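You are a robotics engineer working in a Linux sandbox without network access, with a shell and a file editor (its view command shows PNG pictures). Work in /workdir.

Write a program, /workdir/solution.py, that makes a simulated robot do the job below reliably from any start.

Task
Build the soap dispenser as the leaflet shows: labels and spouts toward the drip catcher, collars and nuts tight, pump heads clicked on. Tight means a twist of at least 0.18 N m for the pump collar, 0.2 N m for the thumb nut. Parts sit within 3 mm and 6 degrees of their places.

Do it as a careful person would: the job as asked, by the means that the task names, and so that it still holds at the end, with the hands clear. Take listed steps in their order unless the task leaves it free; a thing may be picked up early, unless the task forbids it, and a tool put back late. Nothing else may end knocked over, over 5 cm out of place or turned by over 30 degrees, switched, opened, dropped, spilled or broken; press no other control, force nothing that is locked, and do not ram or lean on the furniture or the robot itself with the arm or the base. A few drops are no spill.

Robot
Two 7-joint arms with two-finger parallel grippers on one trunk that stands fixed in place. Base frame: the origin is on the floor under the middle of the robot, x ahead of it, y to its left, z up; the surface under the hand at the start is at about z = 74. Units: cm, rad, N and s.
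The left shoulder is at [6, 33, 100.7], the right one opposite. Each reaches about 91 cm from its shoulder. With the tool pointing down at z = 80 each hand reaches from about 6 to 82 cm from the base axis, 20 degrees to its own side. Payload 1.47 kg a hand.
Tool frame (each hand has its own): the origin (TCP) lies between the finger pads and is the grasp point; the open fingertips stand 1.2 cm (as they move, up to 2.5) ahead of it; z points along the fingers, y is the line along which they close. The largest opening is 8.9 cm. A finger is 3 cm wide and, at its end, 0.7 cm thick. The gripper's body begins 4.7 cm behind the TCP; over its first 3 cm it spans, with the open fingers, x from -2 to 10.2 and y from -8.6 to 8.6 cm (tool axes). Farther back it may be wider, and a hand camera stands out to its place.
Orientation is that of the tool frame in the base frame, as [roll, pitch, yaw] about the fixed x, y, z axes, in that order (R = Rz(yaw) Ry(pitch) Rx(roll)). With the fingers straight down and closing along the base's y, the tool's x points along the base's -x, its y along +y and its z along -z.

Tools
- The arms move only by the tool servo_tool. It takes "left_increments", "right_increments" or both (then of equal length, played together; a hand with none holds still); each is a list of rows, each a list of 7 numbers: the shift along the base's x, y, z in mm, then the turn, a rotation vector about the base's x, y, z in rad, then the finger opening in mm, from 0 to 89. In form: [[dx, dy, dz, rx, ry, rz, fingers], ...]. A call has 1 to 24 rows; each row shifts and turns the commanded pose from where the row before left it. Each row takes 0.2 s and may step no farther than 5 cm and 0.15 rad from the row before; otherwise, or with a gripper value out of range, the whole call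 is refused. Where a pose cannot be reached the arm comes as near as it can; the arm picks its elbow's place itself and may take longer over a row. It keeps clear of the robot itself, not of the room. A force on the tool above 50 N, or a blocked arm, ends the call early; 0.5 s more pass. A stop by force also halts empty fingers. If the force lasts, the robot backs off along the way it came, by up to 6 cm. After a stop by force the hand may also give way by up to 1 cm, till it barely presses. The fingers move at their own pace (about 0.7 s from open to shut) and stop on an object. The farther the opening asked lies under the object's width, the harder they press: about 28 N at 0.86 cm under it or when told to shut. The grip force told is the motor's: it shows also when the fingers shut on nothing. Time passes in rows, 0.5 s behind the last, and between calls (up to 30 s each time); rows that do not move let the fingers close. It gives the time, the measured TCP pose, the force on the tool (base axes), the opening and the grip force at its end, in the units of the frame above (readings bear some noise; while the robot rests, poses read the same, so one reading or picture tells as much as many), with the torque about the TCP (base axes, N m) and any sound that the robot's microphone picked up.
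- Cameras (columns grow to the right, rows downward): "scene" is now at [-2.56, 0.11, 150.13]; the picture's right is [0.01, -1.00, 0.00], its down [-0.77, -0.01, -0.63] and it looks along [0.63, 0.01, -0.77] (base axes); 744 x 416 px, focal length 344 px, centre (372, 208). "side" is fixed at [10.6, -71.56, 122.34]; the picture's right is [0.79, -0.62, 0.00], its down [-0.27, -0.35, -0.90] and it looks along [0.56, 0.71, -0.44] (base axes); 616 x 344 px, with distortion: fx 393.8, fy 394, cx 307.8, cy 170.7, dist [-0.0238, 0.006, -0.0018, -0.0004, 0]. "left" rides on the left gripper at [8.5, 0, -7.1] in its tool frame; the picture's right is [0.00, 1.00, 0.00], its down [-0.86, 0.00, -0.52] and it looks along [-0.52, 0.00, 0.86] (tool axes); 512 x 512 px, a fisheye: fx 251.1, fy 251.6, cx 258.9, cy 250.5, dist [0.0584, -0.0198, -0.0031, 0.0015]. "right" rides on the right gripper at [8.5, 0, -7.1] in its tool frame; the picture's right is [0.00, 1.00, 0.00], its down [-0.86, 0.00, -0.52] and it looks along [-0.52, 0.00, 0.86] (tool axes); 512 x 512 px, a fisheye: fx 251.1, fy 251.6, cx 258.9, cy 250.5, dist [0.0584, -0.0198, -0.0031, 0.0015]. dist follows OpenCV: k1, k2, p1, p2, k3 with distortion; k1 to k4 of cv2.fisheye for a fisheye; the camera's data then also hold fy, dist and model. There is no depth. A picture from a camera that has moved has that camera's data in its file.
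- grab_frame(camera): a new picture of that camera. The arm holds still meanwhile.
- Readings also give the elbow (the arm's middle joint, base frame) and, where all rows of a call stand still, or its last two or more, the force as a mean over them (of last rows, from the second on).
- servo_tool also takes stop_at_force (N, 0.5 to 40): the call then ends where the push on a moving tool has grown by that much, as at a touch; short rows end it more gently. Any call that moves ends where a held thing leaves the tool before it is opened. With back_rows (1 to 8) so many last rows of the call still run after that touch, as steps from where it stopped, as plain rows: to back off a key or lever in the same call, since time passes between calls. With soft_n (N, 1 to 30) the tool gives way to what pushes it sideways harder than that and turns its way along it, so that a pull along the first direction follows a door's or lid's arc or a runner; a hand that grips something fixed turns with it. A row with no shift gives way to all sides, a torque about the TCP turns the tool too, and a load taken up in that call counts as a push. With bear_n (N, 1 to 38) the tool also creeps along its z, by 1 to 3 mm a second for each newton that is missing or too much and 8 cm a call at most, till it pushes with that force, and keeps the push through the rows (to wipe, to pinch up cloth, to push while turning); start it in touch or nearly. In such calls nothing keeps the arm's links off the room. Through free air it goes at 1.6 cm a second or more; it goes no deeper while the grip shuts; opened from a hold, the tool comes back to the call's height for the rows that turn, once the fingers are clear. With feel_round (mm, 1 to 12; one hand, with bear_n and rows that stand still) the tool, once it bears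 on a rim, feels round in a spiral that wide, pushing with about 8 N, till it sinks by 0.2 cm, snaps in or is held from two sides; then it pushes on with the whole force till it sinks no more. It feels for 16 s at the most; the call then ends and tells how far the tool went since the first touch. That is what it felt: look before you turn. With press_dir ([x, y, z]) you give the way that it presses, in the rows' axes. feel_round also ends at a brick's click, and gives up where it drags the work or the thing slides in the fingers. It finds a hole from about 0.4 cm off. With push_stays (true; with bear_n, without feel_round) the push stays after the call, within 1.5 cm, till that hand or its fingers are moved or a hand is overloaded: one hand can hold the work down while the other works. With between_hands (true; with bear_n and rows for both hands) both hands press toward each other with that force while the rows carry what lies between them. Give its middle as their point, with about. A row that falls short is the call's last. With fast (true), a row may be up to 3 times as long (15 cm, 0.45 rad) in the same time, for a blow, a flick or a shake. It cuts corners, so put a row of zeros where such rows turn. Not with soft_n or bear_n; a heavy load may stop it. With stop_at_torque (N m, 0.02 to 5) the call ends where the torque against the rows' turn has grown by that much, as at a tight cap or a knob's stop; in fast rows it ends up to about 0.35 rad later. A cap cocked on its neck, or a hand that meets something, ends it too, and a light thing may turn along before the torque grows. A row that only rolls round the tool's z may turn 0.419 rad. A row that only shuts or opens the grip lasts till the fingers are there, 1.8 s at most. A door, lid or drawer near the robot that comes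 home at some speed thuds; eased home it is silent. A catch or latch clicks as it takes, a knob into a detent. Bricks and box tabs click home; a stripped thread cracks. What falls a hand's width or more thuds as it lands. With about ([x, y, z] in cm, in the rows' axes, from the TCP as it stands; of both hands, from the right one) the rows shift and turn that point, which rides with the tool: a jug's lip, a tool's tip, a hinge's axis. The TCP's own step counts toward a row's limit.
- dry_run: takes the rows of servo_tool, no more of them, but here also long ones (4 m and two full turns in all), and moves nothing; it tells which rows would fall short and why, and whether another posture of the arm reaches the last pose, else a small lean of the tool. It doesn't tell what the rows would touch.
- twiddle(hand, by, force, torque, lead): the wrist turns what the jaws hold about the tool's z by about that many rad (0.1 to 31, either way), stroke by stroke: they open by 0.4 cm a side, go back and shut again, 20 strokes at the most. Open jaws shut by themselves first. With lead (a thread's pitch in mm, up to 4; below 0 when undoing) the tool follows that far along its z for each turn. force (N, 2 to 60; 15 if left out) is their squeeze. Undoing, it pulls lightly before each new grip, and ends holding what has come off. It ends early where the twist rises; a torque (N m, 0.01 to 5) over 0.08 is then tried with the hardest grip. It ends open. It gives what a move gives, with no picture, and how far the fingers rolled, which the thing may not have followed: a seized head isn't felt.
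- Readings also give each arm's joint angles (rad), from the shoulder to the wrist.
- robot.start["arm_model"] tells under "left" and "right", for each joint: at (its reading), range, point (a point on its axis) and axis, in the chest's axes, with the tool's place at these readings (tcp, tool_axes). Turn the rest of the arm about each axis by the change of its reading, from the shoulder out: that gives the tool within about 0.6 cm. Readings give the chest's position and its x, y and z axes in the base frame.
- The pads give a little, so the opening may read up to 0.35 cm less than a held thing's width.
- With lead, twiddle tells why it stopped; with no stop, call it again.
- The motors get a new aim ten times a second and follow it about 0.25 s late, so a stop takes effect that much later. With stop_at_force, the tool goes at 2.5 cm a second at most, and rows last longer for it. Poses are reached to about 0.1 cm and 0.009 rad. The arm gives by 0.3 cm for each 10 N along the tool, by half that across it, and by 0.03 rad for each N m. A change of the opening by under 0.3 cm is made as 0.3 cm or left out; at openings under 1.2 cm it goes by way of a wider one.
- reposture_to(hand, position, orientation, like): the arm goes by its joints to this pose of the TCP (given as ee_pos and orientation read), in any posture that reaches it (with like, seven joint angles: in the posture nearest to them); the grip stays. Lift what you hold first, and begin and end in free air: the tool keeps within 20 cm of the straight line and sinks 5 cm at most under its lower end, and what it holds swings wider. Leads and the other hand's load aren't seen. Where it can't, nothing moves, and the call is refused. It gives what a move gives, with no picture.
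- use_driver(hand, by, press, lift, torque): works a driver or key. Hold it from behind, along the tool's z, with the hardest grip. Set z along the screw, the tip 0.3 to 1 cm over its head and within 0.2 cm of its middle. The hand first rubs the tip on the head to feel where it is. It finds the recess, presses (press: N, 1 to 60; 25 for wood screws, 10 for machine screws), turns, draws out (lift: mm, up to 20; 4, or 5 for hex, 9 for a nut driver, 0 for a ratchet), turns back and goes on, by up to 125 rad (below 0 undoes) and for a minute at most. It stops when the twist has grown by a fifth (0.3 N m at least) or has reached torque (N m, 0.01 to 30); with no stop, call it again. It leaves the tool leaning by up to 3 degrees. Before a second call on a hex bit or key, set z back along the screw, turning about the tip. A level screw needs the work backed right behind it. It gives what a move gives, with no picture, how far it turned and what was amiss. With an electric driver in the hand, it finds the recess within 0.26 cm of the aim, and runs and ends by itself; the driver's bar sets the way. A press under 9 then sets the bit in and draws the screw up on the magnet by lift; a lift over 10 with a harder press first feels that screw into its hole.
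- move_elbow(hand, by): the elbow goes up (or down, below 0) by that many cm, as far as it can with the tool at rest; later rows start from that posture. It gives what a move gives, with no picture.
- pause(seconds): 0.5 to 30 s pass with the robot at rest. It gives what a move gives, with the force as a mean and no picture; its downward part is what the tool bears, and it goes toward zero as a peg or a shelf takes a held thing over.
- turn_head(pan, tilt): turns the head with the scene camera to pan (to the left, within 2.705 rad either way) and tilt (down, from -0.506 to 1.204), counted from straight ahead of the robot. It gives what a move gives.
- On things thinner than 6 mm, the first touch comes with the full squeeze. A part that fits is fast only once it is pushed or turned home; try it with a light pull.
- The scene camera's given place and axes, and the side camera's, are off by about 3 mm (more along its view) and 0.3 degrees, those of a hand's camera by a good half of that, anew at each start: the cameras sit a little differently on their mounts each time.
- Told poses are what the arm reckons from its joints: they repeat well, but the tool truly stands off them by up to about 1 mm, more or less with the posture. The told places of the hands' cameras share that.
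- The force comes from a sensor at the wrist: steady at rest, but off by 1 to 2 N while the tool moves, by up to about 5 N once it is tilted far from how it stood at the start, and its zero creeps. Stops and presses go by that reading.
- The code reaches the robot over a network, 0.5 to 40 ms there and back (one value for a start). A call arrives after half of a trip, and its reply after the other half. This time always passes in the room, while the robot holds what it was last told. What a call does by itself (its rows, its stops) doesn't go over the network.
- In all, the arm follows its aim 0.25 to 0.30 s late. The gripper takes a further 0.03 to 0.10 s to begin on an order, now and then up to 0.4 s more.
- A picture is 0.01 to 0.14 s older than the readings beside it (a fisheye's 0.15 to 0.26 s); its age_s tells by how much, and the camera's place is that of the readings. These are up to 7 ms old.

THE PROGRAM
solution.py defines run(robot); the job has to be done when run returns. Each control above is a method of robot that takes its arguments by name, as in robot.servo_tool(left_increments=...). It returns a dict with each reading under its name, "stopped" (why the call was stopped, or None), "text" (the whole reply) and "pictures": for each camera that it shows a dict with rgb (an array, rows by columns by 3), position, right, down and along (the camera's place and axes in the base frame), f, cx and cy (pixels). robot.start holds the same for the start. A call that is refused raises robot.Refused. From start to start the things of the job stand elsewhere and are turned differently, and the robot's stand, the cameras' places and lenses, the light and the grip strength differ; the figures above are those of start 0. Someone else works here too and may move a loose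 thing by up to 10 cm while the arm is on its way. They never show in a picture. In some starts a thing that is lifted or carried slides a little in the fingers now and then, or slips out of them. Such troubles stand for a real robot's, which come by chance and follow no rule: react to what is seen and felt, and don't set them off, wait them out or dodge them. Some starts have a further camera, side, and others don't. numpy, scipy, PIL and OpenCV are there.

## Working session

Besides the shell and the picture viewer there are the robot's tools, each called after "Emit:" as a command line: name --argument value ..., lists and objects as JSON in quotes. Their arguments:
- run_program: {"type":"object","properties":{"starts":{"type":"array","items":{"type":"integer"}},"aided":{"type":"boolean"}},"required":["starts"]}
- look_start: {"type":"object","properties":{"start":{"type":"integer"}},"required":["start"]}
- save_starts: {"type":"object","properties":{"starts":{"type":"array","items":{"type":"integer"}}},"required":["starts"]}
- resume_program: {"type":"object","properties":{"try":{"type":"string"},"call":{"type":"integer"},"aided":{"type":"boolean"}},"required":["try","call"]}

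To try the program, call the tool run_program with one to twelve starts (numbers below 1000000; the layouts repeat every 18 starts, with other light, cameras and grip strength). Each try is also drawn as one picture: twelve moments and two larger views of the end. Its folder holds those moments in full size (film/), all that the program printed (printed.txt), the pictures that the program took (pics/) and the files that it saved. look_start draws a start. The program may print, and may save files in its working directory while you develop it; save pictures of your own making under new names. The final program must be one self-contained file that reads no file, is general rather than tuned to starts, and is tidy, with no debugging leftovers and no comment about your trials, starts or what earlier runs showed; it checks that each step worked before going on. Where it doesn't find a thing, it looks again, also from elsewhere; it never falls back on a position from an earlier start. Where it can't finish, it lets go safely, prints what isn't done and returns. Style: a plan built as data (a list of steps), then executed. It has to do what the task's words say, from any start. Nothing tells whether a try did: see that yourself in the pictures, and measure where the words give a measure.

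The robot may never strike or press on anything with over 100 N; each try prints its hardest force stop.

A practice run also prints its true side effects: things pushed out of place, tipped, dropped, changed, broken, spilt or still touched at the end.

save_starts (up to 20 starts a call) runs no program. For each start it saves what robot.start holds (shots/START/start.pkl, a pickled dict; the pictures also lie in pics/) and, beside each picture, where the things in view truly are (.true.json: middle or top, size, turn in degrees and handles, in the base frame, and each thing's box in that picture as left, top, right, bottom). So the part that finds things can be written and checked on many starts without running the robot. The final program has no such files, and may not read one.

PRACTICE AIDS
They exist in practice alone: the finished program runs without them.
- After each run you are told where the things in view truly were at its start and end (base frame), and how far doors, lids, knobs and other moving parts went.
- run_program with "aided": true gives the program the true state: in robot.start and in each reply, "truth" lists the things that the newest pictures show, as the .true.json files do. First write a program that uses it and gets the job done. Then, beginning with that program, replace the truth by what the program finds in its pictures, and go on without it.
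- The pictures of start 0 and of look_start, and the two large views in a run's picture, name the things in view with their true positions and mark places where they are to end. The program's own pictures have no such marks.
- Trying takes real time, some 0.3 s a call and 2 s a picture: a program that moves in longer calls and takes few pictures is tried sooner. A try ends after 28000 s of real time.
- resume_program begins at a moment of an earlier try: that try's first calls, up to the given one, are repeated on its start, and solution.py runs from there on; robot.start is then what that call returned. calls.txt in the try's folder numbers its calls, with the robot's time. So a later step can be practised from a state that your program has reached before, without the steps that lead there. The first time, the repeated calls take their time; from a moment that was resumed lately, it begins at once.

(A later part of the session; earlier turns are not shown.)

```bash
cd /workdir; ls; wc -l src/*; cat build.sh; cat src/a_*.py src/b_*.py src/c_*.py
```

```text
build.sh
cal.pkl
cal3.pkl
camtool.py
collect.py
debug.py
dev.py
dimfit.py
ed.py
edgefit.py
exp.py
fixed.pkl
leaf.pkl
lg.sh
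lib0.py
m2.py
m_base.py
mkcal.py
mock.py
mont.py
notight.py
o1.txt
o2.txt
pics
pr.sh
runs
shots
slides.py
solution.py
src
start0
t1.py
t10.py
t11.py
t12.py
t2.py
t3.py
t4.py
t5.py
t6.py
t7.py
t8.py
t9.py
t_base.py
tab.py
v
   75 src/a_geom.py
  116 src/b_shape.py
  176 src/c_view.py
  138 src/d_parts.py
  112 src/e_find.py
  141 src/f_hand.py
  123 src/g_world.py
  130 src/h_plan.py
  128 src/i_arm.py
  441 src/j_job.py
   50 src/k_main.py
 1630 total
#!/bin/bash
cd /workdir; cat src/[a-k]_*.py > solution.py; [ "$1" = d ] && cat debug.py >> solution.py; [ -n "$2" ] && cat $2 >> solution.py; python -c "import ast;ast.parse(open('solution.py').read())" && wc -l solution.py
import copy
import math
from contextlib import suppress
from dataclasses import dataclass
from functools import cache, cached_property
from itertools import product

import cv2
import numpy as np
from scipy.spatial.transform import Rotation

rad = math.radians
UP = np.array([0.0, 0.0, 1.0])
TABLE = 74.0
BENCH = (22.0, 102.0, -72.0, 72.0)


# ---------------------------------------------------------------- frames

def turn(vector):
    return Rotation.from_rotvec(vector).as_matrix()


def turn_between(new, old):
    return Rotation.from_matrix(new[:3, :3] @ old[:3, :3].T).as_rotvec()


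def frame(position, rotation):
    out = np.eye(4)
    out[:3, :3], out[:3, 3] = rotation, position
    return out


def upright(x, y, z, yaw=0.0):
    return frame((x, y, z), turn(UP * yaw))


def apply(pose, points):
    return np.asarray(points, float) @ pose[:3, :3].T + pose[:3, 3]


def inverse(pose):
    return np.linalg.inv(pose)


def moved(pose, twist):
    """The pose shifted by twist[:3] and turned about its own origin by twist[3:]."""
    return frame(pose[:3, 3] + twist[:3], turn(twist[3:]) @ pose[:3, :3])


def shifted(poses, shift):
    out = np.array(poses)
    out[..., :3, 3] += shift
    return out


def yaw_of(pose):
    return math.atan2(pose[1, 0], pose[0, 0])


def heading(angle):
    return np.array([math.cos(angle), math.sin(angle), 0.0])


def bearing(vector):
    return math.atan2(vector[1], vector[0])


def wrap(angle, period=2 * math.pi):
    return (angle + period / 2) % period - period / 2


def apart(a, b):
    """The level distance between two poses."""
    return math.hypot(*(a[:2, 3] - b[:2, 3]))


# ---------------------------------------------------------------- shapes

def box_points(low, high, spacing):
    """Points all over the faces of a box."""
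    axes = [np.linspace(a, b, math.ceil((b - a) / spacing) + 1) for a, b in zip(low, high)]
    points = np.stack(np.meshgrid(*axes), -1).reshape(-1, 3)
    return points[((points == low) | (points == high)).any(1)]


@dataclass(frozen=True)
class Prism:
    """An upright prism on a rectangle with rounded corners; a cylinder if they take it all."""
    half_x: float
    half_y: float
    corner: float
    foot: float
    top: float
    x: float = 0.0
    y: float = 0.0

    def gap(self, points):
        """Level distance from the wall, below 0 inside."""
        q = np.abs(points[..., :2] - (self.x, self.y)) - (self.half_x, self.half_y) + self.corner
        return np.linalg.norm(np.maximum(q, 0), axis=-1) + np.minimum(q.max(-1), 0) - self.corner

    def holds(self, points, slack):
        z = points[..., 2]
        return (self.gap(points) < slack) & (z > self.foot - slack) & (z < self.top + slack)

    def distance(self, points, margin):
        """How near the nearest point comes to the prism, widened by the margin."""
        level = self.gap(points) - margin
        height = np.maximum(self.foot - points[:, 2], points[:, 2] - self.top)
        return (np.hypot(np.maximum(level, 0), np.maximum(height, 0))
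                + np.minimum(np.maximum(level, height), 0)).min()

    def skin(self):
        points = box_points((-self.half_x, -self.half_y, self.foot), (self.half_x, self.half_y, self.top), 1.4)
        if self.corner == self.half_x:
            points[:, :2] /= np.maximum(np.hypot(*points[:, :2].T) / self.corner, 1)[:, None]
        return points + (self.x, self.y, 0)

    def rim(self, z, inside=0):
        """Edge samples (point, direction, sign) round the wall; inside: +1 lighter, -1 darker."""
        if self.corner == self.half_x == self.half_y:
            angles = np.linspace(0, 2 * math.pi, int(10 + 12 * self.corner), endpoint=False)
            rows = [(*(self.corner * heading(a)), *heading(a + math.pi / 2)) for a in angles]
        else:
            rows = []
            for side in range(4):
                out, half = (self.half_x, self.half_y)[::-1 if side % 2 else 1]
                half -= self.corner + min(0.3, half / 2)
                normal, along = heading(side * math.pi / 2), heading((side + 1) * math.pi / 2)
                rows += [(*(out * normal + s * along), *along)
                         for s in np.linspace(-half, half, int(2 + 3.5 * math.sqrt(half)))]
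        return np.column_stack([rows, np.full(len(rows), inside)]) + (self.x, self.y, z, 0, 0, 0, 0)

    def flanks(self, eye):
        """Edge samples on the two upright outlines that are seen from the eye."""
        if self.gap(eye) < 0.1:
            return np.zeros((0, 7))
        angles = np.linspace(0.01, 2 * math.pi, 72)
        normals = np.column_stack([np.cos(angles), np.sin(angles)])
        core = np.array([self.half_x, self.half_y]) - self.corner
        wall = np.sign(normals) * core + normals * self.corner + (self.x, self.y)
        sight = np.arctan2(*(wall - eye[:2]).T[::-1]) - bearing((self.x, self.y) - eye[:2])
        height = self.top - self.foot
        levels = self.foot + height * np.linspace(0.15, 0.85, int(1 + 2.5 * math.sqrt(height)))
        return np.array([(*wall[pick(wrap(sight))], z, 0, 0, 1, 0)
                         for pick in (np.argmin, np.argmax) for z in levels])


def cylinder(radius, foot, top, x=0.0, y=0.0):
    return Prism(radius, radius, radius, foot, top, x, y)


def block(half_x, half_y, foot, top, x=0.0, y=0.0):
    return Prism(half_x, half_y, 0.0, foot, top, x, y)


def hidden(points, eye, solids):
    """Which points lie behind one of the solids."""
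    ways = (eye - points)[..., None, :]
    steps = np.r_[np.geomspace(0.15, 2, 10), np.arange(2.6, 22, 0.7)][:, None]
    line = points[..., None, :] + ways * np.minimum(steps / np.linalg.norm(ways, axis=-1, keepdims=True), 1)
    out = np.zeros(points.shape[:-1], bool)
    for solid in solids:
        out |= solid.holds(line, -0.03).any(-1)
    return out


@dataclass(frozen=True, eq=False)
class Shape:
    """Solids with their edges, in a frame at the middle of the thing's foot."""
    solids: tuple
    rims: tuple
    outlined: tuple = ()
    opaque: bool = True

    @cached_property
    def skin(self):
        return np.vstack([solid.skin() for solid in self.solids])

    @cached_property
    def radius(self):
        return np.hypot(*self.skin[:, :2].T).max()

    @cached_property
    def height(self):
        return self.skin[:, 2].max()

    def edges(self, eye):
        rows = np.vstack([*self.rims, *(self.solids[i].flanks(eye) for i in self.outlined)])
        return rows[~hidden(rows[:, :3], eye, self.solids)] if self.opaque else rows


# ---------------------------------------------------------------- pictures

def fingertip(opening):
    """How far the fingertips stand ahead of the TCP."""
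    return math.sqrt(5.5 ** 2 - (opening / 2 - 0.9) ** 2) - 3.0


def finger_boxes(opening):
    """Boxes (low and high corner, tool frame) round the pad, the finger and the link on the +y side."""
    y, z = opening / 2, fingertip(opening)
    return [((-1.45, y, z - 3.6), (1.45, y + 0.7, z)),
            ((-1.0, y, z - 4.6), (1.0, y + 1.35, z - 1.5)),
            ((-1.2, y + 0.4, z - 6.0), (1.2, y + 2.2, z - 3.8)),
            ((-1.2, y + 1.0, z - 7.5), (1.2, y + 3.8, z - 5.1))]


def grid(area, cell, z):
    """Points at height z that cover the area (least x, most x, least y, most y)."""
    xs, ys = np.meshgrid(np.arange(*area[:2], cell), np.arange(*area[2:], cell), indexing="ij")
    return np.dstack([xs, ys, np.full_like(xs, z)])


def corners(low, high):
    return np.array([(x, y, z) for x in (low[0], high[0]) for y in (low[1], high[1])
                     for z in (low[2], high[2])])


class View:
    """A picture and its camera; for a hand's camera also the tool pose and the finger opening."""

    def __init__(self, picture, tool=None, opening=None):
        self.rgb = np.asarray(picture["rgb"], np.float32)
        u, _, vt = np.linalg.svd(np.array([picture["right"], picture["down"], picture["along"]]).T)
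        self.told = self.pose = frame(picture["position"], u @ vt)
        self.focal = np.array([picture["f"], picture.get("fy", picture["f"])])
        self.centre = np.array([picture["cx"], picture["cy"]]) - 0.5
        self.fisheye = picture["dist"] if picture.get("model") == "fisheye" else None
        self.tool, self.screens = tool, ()
        self.clear = self.room_mask(opening)
        self.colours = self.relative_colours()

    @property
    def eye(self):
        return self.pose[:3, 3]

    def remount(self, correction):
        self.pose = self.told @ correction
        return self

    def past(self, screens):
        """The same view, blind wherever one of these (pose, solids) stands in the way."""
        twin = copy.copy(self)
        twin.screens = screens
        return twin

    def project(self, points):
        q = (points - self.eye) @ self.pose[:3, :3]
        if self.fisheye is None:
            return q[..., :2] / np.maximum(q[..., 2:], 1e-3) * self.focal + self.centre
        off = np.hypot(q[..., 0], q[..., 1]) + 1e-9
        angle = np.minimum(np.arctan2(off, q[..., 2]), 1.5)
        bent = angle * np.polyval([*self.fisheye[::-1], 1], angle ** 2)
        return q[..., :2] * (bent / off)[..., None] * self.focal + self.centre

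    def room_mask(self, opening):
        """1 where the picture shows the room, 0 on the hand itself and outside the lens's circle."""
        mask = np.ones(self.rgb.shape[:2], np.uint8)
        if self.tool is not None:
            rows, cols = np.indices(mask.shape)
            mask[np.hypot(cols - self.centre[0], rows - self.centre[1]) > 1.1 * self.focal[0]] = 0
            body = self.project(apply(self.tool, [(3.6, 0, -5.0)]))[0]
            mask[int(body[1]):] = 0
            for box in finger_boxes(opening):
                for side in (1, -1):
                    outline = self.project(apply(self.tool, corners(*box) * (1, side, 1)))
                    cv2.fillConvexPoly(mask, cv2.convexHull(outline.round().astype(np.int32)), 0)
        return cv2.erode(mask, np.ones((5, 5), np.uint8), borderValue=0).astype(np.float32)

    def relative_colours(self):
        """Brightness, redness and blueness of each pixel, as logs against the table's wood."""
        logs = np.log(self.rgb + 4)
        image = np.dstack([logs.mean(2), logs[..., 0] - logs[..., 1], logs[..., 2] - logs[..., 1]])
        bench = grid(BENCH, 1.5, TABLE)
        found = self.sample(image, self.project(bench))[self.sees(bench)]
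        wood = np.median(found, 0)
        for _ in range(3):
            off = np.linalg.norm(found[:, 1:] - wood[1:], axis=1)
            wood = np.median(found[off <= max(0.12, np.percentile(off, 20))], 0)
        return image - wood

    def sees(self, points):
        seen = self.sample(self.clear, self.project(points)) > 0.99
        for pose, solids in self.screens:
            back = inverse(pose)
            seen &= ~hidden(apply(back, points), apply(back, self.eye), solids)
        return seen

    def worth(self, points):
        """How much the view tells of level faces at these points: about 1 from 30 cm above."""
        sight = self.eye - points
        return (self.sample(self.clear, self.project(points))
                * 900 * np.maximum(sight[..., 2], 0) / np.linalg.norm(sight, axis=-1) ** 3)

    @staticmethod
    def sample(image, pixels, mode=cv2.INTER_LINEAR):
        pixels = np.asarray(pixels, np.float32)
        out = cv2.remap(image, pixels.reshape(len(pixels), -1, 2), None, mode)
        return out.reshape(pixels.shape[:-1] + image.shape[2:])

    def find_edges(self, shape, pose, reach):
        """Look for the shape's edges within reach pixels of where the pose puts them.

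        Gives the points, their normals in the picture, how far off each edge lies and its strength.
        """
        rows = shape.edges(apply(inverse(pose), self.eye))
        points = apply(pose, rows[:, :3])
        pixels = self.project(points)
        along = self.project(apply(pose, rows[:, :3] + 0.01 * rows[:, 3:6])) - pixels
        along /= np.linalg.norm(along, axis=1, keepdims=True) + 1e-12
        normals = np.column_stack([along[:, 1], -along[:, 0]])
        steps = np.arange(-reach - 1, reach + 1.01, 0.25)
        line = pixels[:, None] + steps[:, None] * normals[:, None]
        left, middle, right = (self.sample(self.rgb, line + k * along[:, None], cv2.INTER_CUBIC)
                               for k in (-1, 0, 1))
        profile = (left + middle + right) / 3
        level = profile.mean((1, 2), keepdims=True) + 50
        slope = (profile[:, 4:] - profile[:, :-4]) / level
        askew = np.sqrt((((right - left) / (2 * level))[:, 3:-3] ** 2).mean(2))
        sign = rows[:, 6:]
        size = np.where(sign == 0, np.sqrt((slope ** 2).mean(2)), np.maximum(sign * slope.mean(2), 0))
        before, here, after = size[:, :-2], size[:, 1:-1], size[:, 2:]
        steps = steps[3:-3]
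        merit = here * (here >= before) * (here >= after) * np.exp(-0.5 * (steps / reach) ** 2)
        best = np.arange(len(rows)), merit.argmax(1)
        bend = before[best] - 2 * here[best] + after[best] - 1e-9
        offsets = steps[best[1]] + 0.25 * np.clip(0.5 * (before[best] - after[best]) / bend, -1, 1)
        strength = (np.clip((here[best] - 0.012) / 0.05, 0, 1) * (merit[best] > 0)
                    / (1 + (2 * askew[best] / (here[best] + 0.02)) ** 4))
        seen = self.sees(points)
        return points[seen], normals[seen], offsets[seen], strength[seen]

    def drift(self, points, normals, twists, origin):
        """Pixels that each edge moves along its normal for a unit of each twist about the origin."""
        shifts = twists[:, None, :3] + np.cross(twists[:, None, 3:], points - origin)
        return ((self.project(points + 1e-4 * shifts) - self.project(points)) * normals).sum(2).T / 1e-4


def robust_step(slopes, offsets, strength, reach, state, spread):
    """The change of state that best explains the edge offsets, with a prior of this spread."""
    step = np.zeros(len(state))
    for width in np.geomspace(reach, max(0.4, reach / 5), 8):
        weight = 0.4 * strength / (1 + ((offsets - slopes @ step) / width) ** 2) ** 2
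        step = np.linalg.solve((slopes.T * weight) @ slopes + np.diag(spread ** -2.0),
                               (slopes.T * weight) @ offsets - state / spread ** 2)
    return step


def fit(shape, pose, views, twists, spread, reaches=(6, 4, 2.5, 2)):
    """Move the pose by the given twists till the shape's edges lie on those in the views."""
    state, spread = np.zeros(len(twists)), np.array(spread, float)
    for reach in reaches:
        now = moved(pose, state @ twists)
        found = [view.find_edges(shape, now, reach) for view in views]
        slopes = np.vstack([view.drift(*f[:2], twists, now[:3, 3]) for view, f in zip(views, found)])
        offsets, strength = (np.concatenate([f[i] for f in found]) for i in (2, 3))
        state += robust_step(slopes, offsets, strength, reach, state, spread)
    return moved(pose, state @ twists)


def support(shape, pose, view):
    """The share of the shape's edges that the view bears out, and the share that it could show."""
    _, _, offsets, strength = view.find_edges(shape, pose, 2)
    count = len(shape.edges(apply(inverse(pose), view.eye)))
    return (strength * np.exp(-0.5 * (offsets / 0.9) ** 2)).sum() / max(len(offsets), 1), len(offsets) / count
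```

```bash
cd /workdir; cat src/d_*.py src/e_*.py
```

```text
# ---------------------------------------------------------------- the things of the job (cm)

TRAY_FLOOR = 0.4
RACK_FLOOR = 0.6
PITCH = 7.0
POST_Y = 12.5
WELL_X = -6.1
POCKET_FLOOR = 1.2


@dataclass(frozen=True)
class Tint:
    """Ranges of brightness, redness and blueness, as logs against the table's wood."""
    light: tuple
    red: tuple = (-0.21, -0.12)
    blue: tuple = (0.2, 0.38)

    def likeness(self, colours):
        low, high = np.array([self.light, self.red, self.blue]).T
        excess = np.maximum(np.maximum(low - colours, colours - high), 0) / (0.2, 0.05, 0.07)
        return np.exp(-(excess ** 2).sum(-1))


BROWN = Tint((-1.3, -0.55), (0.25, 0.45), (-0.45, -0.05))
CREAM = Tint((0.0, 0.5), (-0.14, -0.09), (0.1, 0.19))
GREEN = Tint((-1.1, -0.1), (-0.7, -0.35), (-0.1, 0.15))
GOLD = Tint((-1.1, 0.7), (-0.2, 0.12), (-0.9, -0.2))
PALE = Tint((-0.05, 0.9))
GREY = Tint((-0.8, 0.9))
DARK = Tint((-1.8, -0.15), blue=(0.2, 0.45))


@dataclass(frozen=True, eq=False)
class Kind:
    """What a thing looks like. Face and beside are points on its top and just off it."""
    shape: Shape
    tint: Tint
    face: np.ndarray
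    beside: np.ndarray
    period: float
    cell: float = 0.3

    @property
    def twists(self):
        return np.eye(6)[[0, 1, 5] if self.period else [0, 1]]


def spots(z, *prisms):
    return np.vstack([prism.rim(z)[:, :3] for prism in prisms])


def base_kind():
    pockets = [block(2.77, 2.77, 0, 3.2, 0, k * PITCH) for k in (-1, 0, 1)]
    plate = block(6.25, 14.5, 0, POCKET_FLOOR, -2.75)
    well, wall = block(2.1, 10.1, 0, 1.8, WELL_X), block(2.5, 10.55, 0, 1.8, WELL_X)
    posts = [cylinder(radius, 0, top, 0, y) for y in (-POST_Y, POST_Y)
             for radius, top in ((0.7, 10.55), (0.3, 12.65))]
    shape = Shape((block(3.2, 10.2, 0, 3.2), plate, wall, *posts),
                  (*(pocket.rim(3.2, -1) for pocket in pockets), well.rim(1.8, -1), wall.rim(1.8, 1),
                   plate.rim(POCKET_FLOOR, -1)))
    face = spots(POCKET_FLOOR, block(1, 9, 0, 0, WELL_X), *(block(5, 0.8, 0, 0, -2.75, y) for y in (-13, 13)))
    return Kind(shape, DARK, face, spots(POCKET_FLOOR, block(8, 16, 0, 0, -2.75)), 2 * math.pi)


def leaflet_kind():
    """An A3 sheet that leans back by 30 degrees on its stand."""
    sheet, slope = block(14.9, 21.0, 0, 0, 14.9).rim(0, 1), turn((0, -rad(60), 0))
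    rim = np.column_stack([sheet[:, :3] @ slope.T + 0.55 * UP, sheet[:, 3:6] @ slope.T, sheet[:, 6]])
    stairs = [block((20 - front) / 2, 21.3, 0, (front + 2) * math.sqrt(3), (20 + front) / 2)
              for front in np.arange(-0.5, 14, 1.5)]
    beside = block(0.4, 20, 0, 0, -1.2), block(1, 0.5, 0, 0, 1, -23), block(1, 0.5, 0, 0, 1, 23)
    return Kind(Shape(tuple(stairs), (rim,), opaque=False), PALE,
                spots(0.55, block(0.4, 20, 0, 0, 1.2)), spots(0.55, *beside), 2 * math.pi)


def tray_kind():
    walls = [block(0.15, 13, 0, 1.4, x) for x in (-9.85, 9.85)]
    walls += [block(10, 0.15, 0, 1.4, 0, y) for y in (-12.85, 12.85)]
    shape = Shape((block(10, 13, 0, TRAY_FLOOR), *walls), (Prism(9.72, 12.72, 1, 0, 0).rim(1.4, -1),))
    return Kind(shape, GREY, spots(1, block(9, 12, 0, 0)), spots(1, block(11, 14, 0, 0)), math.pi)


def rack_kind():
    """The tubes' rack is never searched for: it stands where they do."""
    shape = Shape((block(1.6, 8.0, 0, 5.3), block(3.1, 8.3, 0, 0.6)), ())
    return Kind(shape, BROWN, np.zeros((0, 3)), np.zeros((0, 3)), math.pi)


def bottle_kind(tint):
    body, neck = Prism(2.67, 2.67, 0.45, 0, 9.0), cylinder(1.25, 9.0, 11.0)
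    rims = body.rim(9.0), body.rim(0.45), neck.rim(11.0), cylinder(0.63, 0, 0).rim(11.0, -1)
    return Kind(Shape((body, neck), rims, (0, 1)), tint,
                spots(9.1, block(2.1, 2.1, 0, 0)), spots(9.1, block(3.5, 3.5, 0, 0)), math.pi / 2)


def tube_kind():
    stem, body, flange = cylinder(0.4, 11.3, 13.5), cylinder(0.7, 9.8, 11.3), cylinder(1.22, 9.5, 9.8)
    shape = Shape((stem, body, flange, cylinder(0.58, 6.7, 9.5), cylinder(0.28, 0, 6.7)),
                  (stem.rim(13.5), body.rim(11.3), flange.rim(9.8)), (0, 1, 3))
    return Kind(shape, PALE, spots(9.8, cylinder(0.9, 0, 0)), spots(9.8, cylinder(1.8, 0, 0)), 0, 0.15)


def ring_kind(tint, radius, foot, top, hole):
    ring = cylinder(radius, foot, top)
    shape = Shape((ring, cylinder(hole + 0.3, 0, top)),
                  (ring.rim(top), ring.rim(foot), cylinder(hole, 0, 0).rim(top)), (0,))
    return Kind(shape, tint, spots(top, cylinder((radius + hole) / 2, 0, 0)),
                spots(top, cylinder(radius + 0.6, 0, 0)), 0, 0.15)


def head_kind():
    cap, spout = cylinder(1.18, 0, 2.1), block(2.0, 0.35, 1.55, 2.0, -3.2)
    shape = Shape((cap, spout), (cap.rim(2.1), cap.rim(0), spout.rim(2.0), spout.rim(1.55)), (0,))
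    return Kind(shape, DARK, spots(2.0, cylinder(0.7, 0, 0), block(1.7, 0.1, 0, 0, -3.2)),
                spots(2.0, block(3.9, 1.8, 0, 0, -2)), 2 * math.pi, 0.15)


def bar_kind():
    plate = block(2.5, 14.0, 0, 0.9)
    holes = [cylinder(1.76, 0, 0, 0, k * PITCH) for k in (-1, 0, 1)]
    holes += [cylinder(0.34, 0, 0, 0, y) for y in (-POST_Y, POST_Y)]
    shape = Shape((plate,), (plate.rim(0.9), plate.rim(0), *(hole.rim(0.9) for hole in holes)))
    return Kind(shape, GREY, spots(0.9, *(block(1.6, 0.8, 0, 0, 0, y) for y in (-10.5, -3.5, 3.5, 10.5))),
                spots(0.9, block(3.4, 14.9, 0, 0)), math.pi)


def catcher_kind():
    dish = block(2.0, 10.0, 0, 1.6)
    shape = Shape((dish,), (dish.rim(1.6, 1), dish.rim(0), block(1.74, 9.75, 0, 0).rim(1.6, -1)))
    return Kind(shape, PALE, spots(1.6, block(0.8, 8.8, 0, 0)), spots(1.6, block(3.0, 11.0, 0, 0)), math.pi)


BASE, LEAFLET, TRAY, RACK = base_kind(), leaflet_kind(), tray_kind(), rack_kind()
SHAMPOO, CONDITIONER, BODY_WASH = BOTTLES = tuple(map(bottle_kind, (BROWN, CREAM, GREEN)))
CATCHER, TUBE, BAR, HEAD = catcher_kind(), tube_kind(), bar_kind(), head_kind()
COLLAR, NUT = ring_kind(GREY, 1.59, 0, 1.7, 0.75), ring_kind(GOLD, 1.32, 0.45, 1.4, 0.33)


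# ---------------------------------------------------------------- finding things

def around(pose, half):
    x, y = pose[:2, 3]
    return x - half, x + half, y - half, y + half


def chart(kind, views, points):
    """The views laid over the points: edge direction (as a doubled angle) and likeness of colour."""
    total, weights = np.zeros(points.shape[:2] + (3,)), np.full(points.shape[:2], 0.003)
    for view in views:
        weight = view.worth(points)
        if weight.max() > 0:
            image = cv2.GaussianBlur(view.sample(view.colours, view.project(points)), (0, 0), 0.6)
            along_x, along_y = np.gradient(image * (1, 2, 2), axis=(0, 1))
            power = (along_x ** 2 + along_y ** 2).sum(2) + 0.05 ** 2
            total += weight[..., None] * np.dstack([(along_y ** 2 - along_x ** 2).sum(2) / power,
                                                    -2 * (along_x * along_y).sum(2) / power,
                                                    kind.tint.likeness(image)])
            weights += weight
    return cv2.GaussianBlur((total / weights[..., None]).astype(np.float32), (0, 0), 0.7)


def stencil(kind, yaw):
    """The kernel that answers to a thing of this kind, so turned, in a chart."""
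    rims = np.vstack(kind.shape.rims)
    rims = rims[np.abs(rims[:, 2] - kind.face[0, 2]) < 0.7]
    half = int(np.abs(np.hypot(*np.vstack([rims[:, :2], kind.beside[:, :2]]).T)).max() / kind.cell) + 2
    kernel = np.zeros((2 * half + 1, 2 * half + 1, 3), np.float32)
    doubled = 2 * (np.arctan2(rims[:, 4], rims[:, 3]) + yaw)
    for points, layer, weight in ((rims, 0, np.cos(doubled)), (rims, 1, np.sin(doubled)),
                                  (kind.face, 2, 0.8), (kind.beside, 2, -0.4)):
        cells = (points[:, :3] @ turn(UP * yaw).T / kind.cell).round().astype(int) + half
        np.add.at(kernel, (cells[:, 0], cells[:, 1], layer), weight / len(points))
    return kernel


def suspects(kind, views, area, z, count, yaws=None):
    """The likeliest poses in the area of a thing of this kind with its foot at z."""
    if yaws is None:
        yaws = np.arange(0, kind.period, 1.8 * kind.cell / kind.shape.radius) if kind.period else [0.0]
    rim = int(kind.shape.radius / kind.cell) + 8
    points = grid(np.add(area, np.array([-1, 1, -1, 1]) * rim * kind.cell), kind.cell, z + kind.face[0, 2])
    layers = cv2.split(chart(kind, views, points))
    points = points[rim:-rim, rim:-rim]
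    best, turned = np.full(points.shape[:2], -1.0), np.zeros(points.shape[:2])
    for yaw in yaws:
        answer = sum(cv2.filter2D(layer, -1, kernel) for layer, kernel
                     in zip(layers, cv2.split(stencil(kind, yaw))))[rim:-rim, rim:-rim]
        turned[answer > best] = yaw
        best = np.maximum(best, answer)
    poses = []
    while len(poses) < count and best.max() > 0.1:
        peak = np.unravel_index(best.argmax(), best.shape)
        poses.append(upright(*points[peak][:2], z, turned[peak]))
        best[np.linalg.norm(points - points[peak], axis=2) < 2] = -1
    return poses


def colouring(kind, pose, view):
    """How well the colour at the pose suits a thing of this kind, from 0.35 to 1."""
    face = apply(pose, kind.face)
    colours = view.sample(view.colours, view.project(face))[view.sees(face)]
    return 0.35 + 0.65 * min(1.0, kind.tint.likeness(colours).mean() / 0.7) if len(colours) else 1.0


def examine(kind, pose, view):
    """Fit a standing thing in one view; gives how well its edges show (0 to 1), the share seen and the pose."""
    pose = fit(kind.shape, pose, [view], kind.twists, (0.7, 0.7, 0.1)[:len(kind.twists)])
    edges, share = support(kind.shape, pose, view)
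    return edges * min(1.0, share / 0.25), share, pose


def label_votes(kind, pose, view):
    """For each side of a bottle, a quarter turn apart from -x on: above 0 if it shows the label."""
    votes = np.zeros(4)
    for side in range(4):
        facing = pose @ upright(0, 0, 0, side * math.pi / 2)
        label, plain = (apply(facing, [(-2.7, y, z) for y in np.linspace(-1.3, 1.3, 5) for z in heights])
                        for heights in ((4.2, 5.0, 6.0, 6.8), (2.2, 2.5, 2.8, 8.1)))
        sight = apply(inverse(facing), view.eye) - (-2.7, 0, 5)
        square = -sight[0] / np.linalg.norm(sight)
        pixels = square * view.focal[0] / np.linalg.norm(sight)
        if square > 0.22 and pixels > 1.3 and view.sees(label).mean() > 0.7 and view.sees(plain).mean() > 0.2:
            inner, outer = (np.median(view.sample(view.colours, view.project(p))[view.sees(p), 0])
                            for p in (label, plain))
            contrast = (inner - outer) * (-1 if kind is CONDITIONER else 1)
            votes[side] = np.clip((contrast - 0.4) / 0.25, -1, 1) * min(1.0, pixels / 2.5, square / 0.4)
    return votes


def calibrate(pose, views):
    """Fit the base and both hand cameras' mounts together; views are (hand, view) pairs."""
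    twists, shape = BASE.twists, BASE.shape
    spread = np.r_[3, 3, 0.1, np.tile([0.15] * 3 + [0.003] * 3, 2), np.full(3 * len(views), 0.03)]
    state = np.zeros(len(spread))
    mounts = {"left": slice(3, 9), "right": slice(9, 15)}
    for reach in (6, 4, 3, 2, 2):
        now, rows = moved(pose, state[:3] @ twists), []
        for i, (hand, view) in enumerate(views):
            own = slice(15 + 3 * i, 18 + 3 * i)
            view.remount(moved(np.eye(4), state[mounts[hand]] + np.r_[state[own], 0, 0, 0]))
            points, normals, offsets, strength = view.find_edges(shape, now, reach)
            slopes = np.zeros((len(points), len(state)))
            slopes[:, :3] = view.drift(points, normals, twists, now[:3, 3])
            slopes[:, mounts[hand]] = -view.drift(points, normals, np.kron(np.eye(2), view.pose[:3, :3].T), view.eye)
            slopes[:, own] = slopes[:, mounts[hand]][:, :3]
            rows.append((slopes, offsets, strength))
        state += robust_step(*map(np.concatenate, zip(*rows)), reach, state, spread)
    return moved(pose, state[:3] @ twists), {hand: moved(np.eye(4), state[at]) for hand, at in mounts.items()}
```

```bash
cd /workdir; cat src/f_*.py src/g_*.py
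```

```text
# ---------------------------------------------------------------- the hands

HANDS = ("left", "right")
SIDE = {"left": 1, "right": -1}
SHOULDER = {hand: np.array([6.0, 33.0 * SIDE[hand], 100.7]) for hand in HANDS}
FINGERS_DOWN = np.diag([1.0, -1.0, -1.0])
CAMERA = np.array([8.5, 0.0, -7.1])
WIDE_OPEN = 8.9
LEAST_REACH = 0.7


def tool_pose(state):
    """From x, y, z, the heading of the camera's side, and the fingers' lean that way and to its left."""
    x, y, z, yaw, ahead, aside = state
    return frame((x, y, z), turn(UP * yaw) @ turn((aside, -ahead, 0)) @ FINGERS_DOWN)


def tool_state(pose, near):
    """The inverse of tool_pose, with the heading wound up to lie nearest to the given one."""
    lean = math.acos(np.clip(-pose[2, 2], -1, 1)) * heading(bearing(pose[:3, 2]))
    yaw = near + wrap(yaw_of(turn(np.cross(UP, lean)) @ pose[:3, :3]) - near)
    return np.array([*pose[:3, 3], yaw, lean @ heading(yaw), lean @ heading(yaw + math.pi / 2)])


def outward(hand, point):
    return bearing(np.subtract(point[:2], SHOULDER[hand][:2]))


def easy_heading(hand, point):
    """The heading that leaves the wrist the most room to roll either way."""
    return outward(hand, point) - SIDE[hand] * rad(20)


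def spare_reach(hand, poses):
    axis = poses[..., :3, 2]
    flange = poses[..., :3, 3] - 24.68 * axis - SHOULDER[hand]
    along = (flange * axis).sum(-1)
    return 64.89 - np.hypot(along, np.linalg.norm(flange - along[..., None] * axis, axis=-1) - 7.6)


def elbow_room(poses):
    """How far the fingers and the hand's camera stay outside the robot's own space."""
    points = np.stack([poses[..., :2, 3], poses[..., :2, 3] + poses[..., :2, :3] @ CAMERA])
    shoulder = np.hypot(points[..., 0] - SHOULDER["left"][0], np.abs(points[..., 1]) - SHOULDER["left"][1])
    return np.minimum(shoulder - 20.5, points[..., 0] - 19).min(0)


def strain(hand, poses):
    """What these poses cost the arm in stretch, roll and a straight wrist; infinite if out of reach."""
    x, y, z = np.moveaxis(poses[..., :3, 3] - SHOULDER[hand], -1, 0)
    way, out = np.arctan2(y, x), np.hypot(x, y)
    roll = wrap(np.arctan2(poses[..., 0, 1], -poses[..., 1, 1]) - way + SIDE[hand] * rad(20))
    lean = np.arcsin(np.clip((poses[..., 0, 2] * x + poses[..., 1, 2] * y) / out, -1, 1))
    aside = np.abs(poses[..., 1, 2] * x - poses[..., 0, 2] * y) / out
    wrist = out + 1j * z + (24.68j - 7.6) * np.exp(1j * lean)
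    span = np.abs(wrist)
    bend = np.angle(wrist) - np.arccos(np.clip((344 + span ** 2) / (70.2 * span), -1, 1)) + rad(77) - lean
    spare, room = spare_reach(hand, poses), elbow_room(poses)
    cost = ((roll / 2.2) ** 4 + 0.1 * roll ** 2 + 0.3 * np.maximum(2.2 - spare, 0) ** 2
            + 0.8 * np.minimum(np.arctan2(aside + 0.05, bend), 1.4) ** 2 + 3 * aside ** 2
            + 0.08 * np.maximum(5 - room, 0) ** 2)
    return np.where((spare > LEAST_REACH) & (np.abs(roll) < rad(135)) & (span > 17) & (room > 0), cost, np.inf)


def in_reach(hand, pose):
    """The pose, brought toward the shoulder or away from the robot as far as the arm needs."""
    while spare_reach(hand, pose) < LEAST_REACH:
        pose = shifted(pose, -0.2 * heading(outward(hand, pose[:3, 3])))
    while elbow_room(pose) < 0:
        pose = shifted(pose, (0.2, 0, 0))
    return pose


def leaned_out(hand, pose):
    """The pose, leaned about its TCP as far as the arm needs to reach it."""
    swing = np.cross(heading(outward(hand, pose[:3, 3])), UP)
    for angle in np.radians(np.arange(0, 30, 0.5)):
        leaned = moved(pose, np.r_[0, 0, 0, angle * swing])
        if spare_reach(hand, leaned) >= LEAST_REACH:
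            break
    return in_reach(hand, leaned)


@cache
def hand_skin(opening):
    """Points all over the fingers, the gripper, its camera and the wrist, in the tool frame."""
    fingers = np.vstack([box_points(*box, 0.8 if i == 0 else 1.2) for i, box in enumerate(finger_boxes(opening))])
    rest = [((-2, -4.5, -7.7), (2, 4.5, -4.7), 1.4), ((-3.8, -5.2, -17), (3.8, 5.2, -7.7), 1.7),
            ((6.3, -2.1, -9.5), (10.3, 2.1, -4.7), 1.4), ((3, -2, -14), (10, 2, -8), 2.0),
            ((-5.5, -5.5, -30), (5.5, 5.5, -17), 3.0)]
    return np.vstack([fingers, fingers * (1, -1, 1), *(box_points(*box) for box in rest)])


HOVER = 7.0


@dataclass(frozen=True)
class Handling:
    """How a part is held and set in its place."""
    width: float               # between the pads
    opening: float             # on the way in and out
    tips: float                # height of the fingertips over the part's foot
    entry: float               # the straight way down to its seat
    slack: float               # how far over its seat it may come to rest
    standoff: float            # how far the hand stands back to see the seat
    turns: tuple = (0,)        # turns of the part that are as good as none (degrees)
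    headings: tuple = (0, 180)
    leans: tuple = (0, 5, 10, 15, 20, 25, 30)
    points: tuple = ((0, 0),)
    slants: tuple = (0,)       # leans along the line of the grip, good only for setting it aside

    def grasp(self, point, yaw, lean, slant):
        back = 1.05 * min(1.0, lean / rad(30))
        height = self.tips + (1.5 - back) * math.sin(lean) + self.width / 2 * abs(math.sin(slant))
        tool = tool_pose((*point, height, yaw, lean, slant))
        return shifted(tool, -tool[:3, :3] @ (-back, 0, fingertip(self.width)))

    @cached_property
    def grasps(self):
        """Tool poses in the part's frame, how little each is liked, and whether it is slanted."""
        options = [(point, *np.radians(angles)) for point in self.points
                   for angles in product(self.headings, self.leans, self.slants)]
        return (np.array([self.grasp(*option) for option in options]),
                np.array([2 * lean ** 2 + (y / 10) ** 2 + 20 * abs(slant) for (_, y), _, lean, slant in options]),
                np.array([slant != 0 for *_, slant in options]))


ALL_ROUND = tuple(range(0, 360, 15))
HANDLING = {
    CATCHER: Handling(0.3, 2.5, 0.8, 3.0, 0.3, 4.0, (0, 180), (90, 270), (0, 8, 16), ((-1.87, 0), (1.87, 0))),
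    **dict.fromkeys(BOTTLES, Handling(2.46, 4.4, 9.5, 3.6, 0.5, 7.0, (0,), tuple(range(0, 360, 10)),
                                      (0, 8, 16, 24, 32, 40, 46, 52))),
    TUBE: Handling(1.38, 3.2, 10.05, 11.0, 0.4, 3.0, ALL_ROUND, ALL_ROUND, (15, 22, 28, 35)),
    COLLAR: Handling(3.19, 4.5, 0.3, 5.8, 0.55, 4.0, ALL_ROUND, ALL_ROUND),
    BAR: Handling(4.99, 6.3, 0.15, 7.0, 0.5, 3.0, (0, 180), (90, 270), (0, 8, 16, 25),
                  tuple((0, y) for y in (-10, -7, -3.5, 0, 3.5, 7, 10)), (0, -3, 3, -6, 6)),
    NUT: Handling(2.48, 4.0, 0.25, 2.4, 0.5, 3.5, ALL_ROUND, ALL_ROUND, (0, 5, 10, 15, 20, 25, 30, 35)),
    HEAD: Handling(2.39, 4.0, 0.5, 2.6, 0.9, 3.5, (0,), (-20, -10, 0, 10, 20)),
}


# ---------------------------------------------------------------- what stands where

SEEN = 0.55


@dataclass(eq=False)
class Thing:
    name: str
    kind: Kind
    pose: np.ndarray
    loose: bool = True         # still waiting to be built in
    sure: bool = True          # its place is borne out by the last picture that should show it
    faced: bool = False        # a bottle whose label is known to lie on its -x side

    @property
    def radius(self):
        return self.kind.shape.radius


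def gaps(points, things):
    """How near the points come to the table and to each solid of the things, up to 3 cm."""
    out = [min(3.0, points[:, 2].min() - TABLE)]
    for thing in things:
        shape, (x, y, z) = thing.kind.shape, thing.pose[:3, 3]
        near = points[points[:, 2] < z + shape.height + 3]
        near = near[np.hypot(near[:, 0] - x, near[:, 1] - y) < shape.radius + 3]
        if len(near):
            near = (near - (x, y, z)) @ thing.pose[:3, :3]
            out += [min(3.0, solid.distance(near, 0.2)) for solid in shape.solids]
        else:
            out += [3.0] * len(shape.solids)
    return np.array(out)


class World:
    def __init__(self):
        self.things = []

    def others(self, thing):
        return [other for other in self.things if other is not thing]

    def of(self, kind):
        return [thing for thing in self.things if thing.kind is kind]

    def screened(self, view, kind, pose, thing=None):
        """The view of a thing at this pose, blind where the other things stand before it."""
        line = np.linspace(pose[:2, 3], view.eye[:2], 12)
        return view.past([(other.pose, other.kind.shape.solids) for other in self.others(thing)
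                          if other.sure and other.kind not in (LEAFLET, TRAY) and np.linalg.norm(
                              line - other.pose[:2, 3], axis=1).min() < other.radius + kind.shape.radius])

    def taken(self, kind, pose, thing=None):
        """Whether a thing at this pose would stand inside another one."""
        core = apply(pose, np.vstack([kind.shape.skin * (0.7, 0.7, 0.6) + 0.3 * kind.shape.height * UP]))
        others = [other for other in self.others(thing) if other.sure and (kind, other.kind) != (TUBE, RACK)]
        return gaps(core, others)[1:].min(initial=1) < -0.3

    def floor(self, point):
        """The height of what a thing stands on at this point."""
        for tray in self.of(TRAY):
            if tray.kind.shape.solids[0].gap(apply(inverse(tray.pose), point)) < 0:
                return TABLE + TRAY_FLOOR
        return TABLE

    def search(self, kind, views, area, count, thing=None, yaws=None):
        """Free places in the area that show a thing of this kind, the best first."""
        small = kind in (COLLAR, NUT, HEAD)
        z = TABLE + (RACK_FLOOR if kind is TUBE else TRAY_FLOOR if small else 0)
        found = []
        for pose in suspects(kind, views, area, z, count, yaws):
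            if small:
                pose[2, 3] = self.floor(pose[:3, 3])
            worth = [view.worth(apply(pose, kind.face)).mean() for view in views]
            best = [self.screened(views[i], kind, pose, thing)
                    for i in np.argsort(worth)[::-1][:3] if worth[i] > 0.3 * max(worth)]
            tries = [examine(kind, pose, view) for view in best]
            marks = [mark * min(1.0, share / 0.5) * colouring(kind, fitted, view)
                     for view, (mark, share, fitted) in zip(best, tries)]
            if tries and not self.taken(kind, tries[np.argmax(marks)][2], thing):
                found.append(((max(marks) + np.mean(marks)) / 2, tries[np.argmax(marks)][2]))
        return [pose for mark, pose in sorted(found, key=lambda f: -f[0]) if mark > SEEN]

    def discover(self, name, kind, count, views, area=BENCH, yaws=None):
        """Add things of this kind till there are so many; tells whether there are."""
        if len(self.of(kind)) < count:
            for pose in self.search(kind, views, area, count + 5, yaws=yaws):
                if len(self.of(kind)) < count and not self.taken(kind, pose):
                    self.things.append(Thing(name, kind, pose, loose=kind in HANDLING))
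        return len(self.of(kind)) == count

    def pin(self, thing, view):
        """Refit the thing near where it is thought to be; tells whether the view shows it there."""
        mark, _, pose = examine(thing.kind, thing.pose, self.screened(view, thing.kind, thing.pose, thing))
        if mark > SEEN:
            thing.pose, thing.sure = pose, True
        return mark > SEEN

    def refind(self, thing, views, area):
        found = self.search(thing.kind, views, area, 6, thing)
        if found:
            thing.pose, thing.faced = found[0], False
        thing.sure = bool(found)
        return thing.sure

    def watch(self, view, besides):
        """Notice loose things that the view should show well and that have been moved."""
        for thing in self.others(besides):
            if thing.loose and view.worth(apply(thing.pose, thing.kind.face)).min() > 0.5:
                mark, share, _ = examine(thing.kind, thing.pose, self.screened(view, thing.kind, thing.pose, thing))
                if share > 0.7 and mark < 0.35:
                    self.refind(thing, [view], around(thing.pose, 12))

    def read_label(self, thing, views):
        """Turn a bottle's frame to its label, if the views tell on which side that is."""
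        votes = sum(label_votes(thing.kind, thing.pose, self.screened(view, thing.kind, thing.pose, thing))
                    for view in views)
        second, first = np.sort(np.clip(votes, -1.5, 3))[-2:]
        if (first > 0.9 and second < 0.2) or (first > -0.2 and second < -0.7):
            thing.pose = thing.pose @ upright(0, 0, 0, votes.argmax() * math.pi / 2)
            thing.faced = True
        return thing.faced
```

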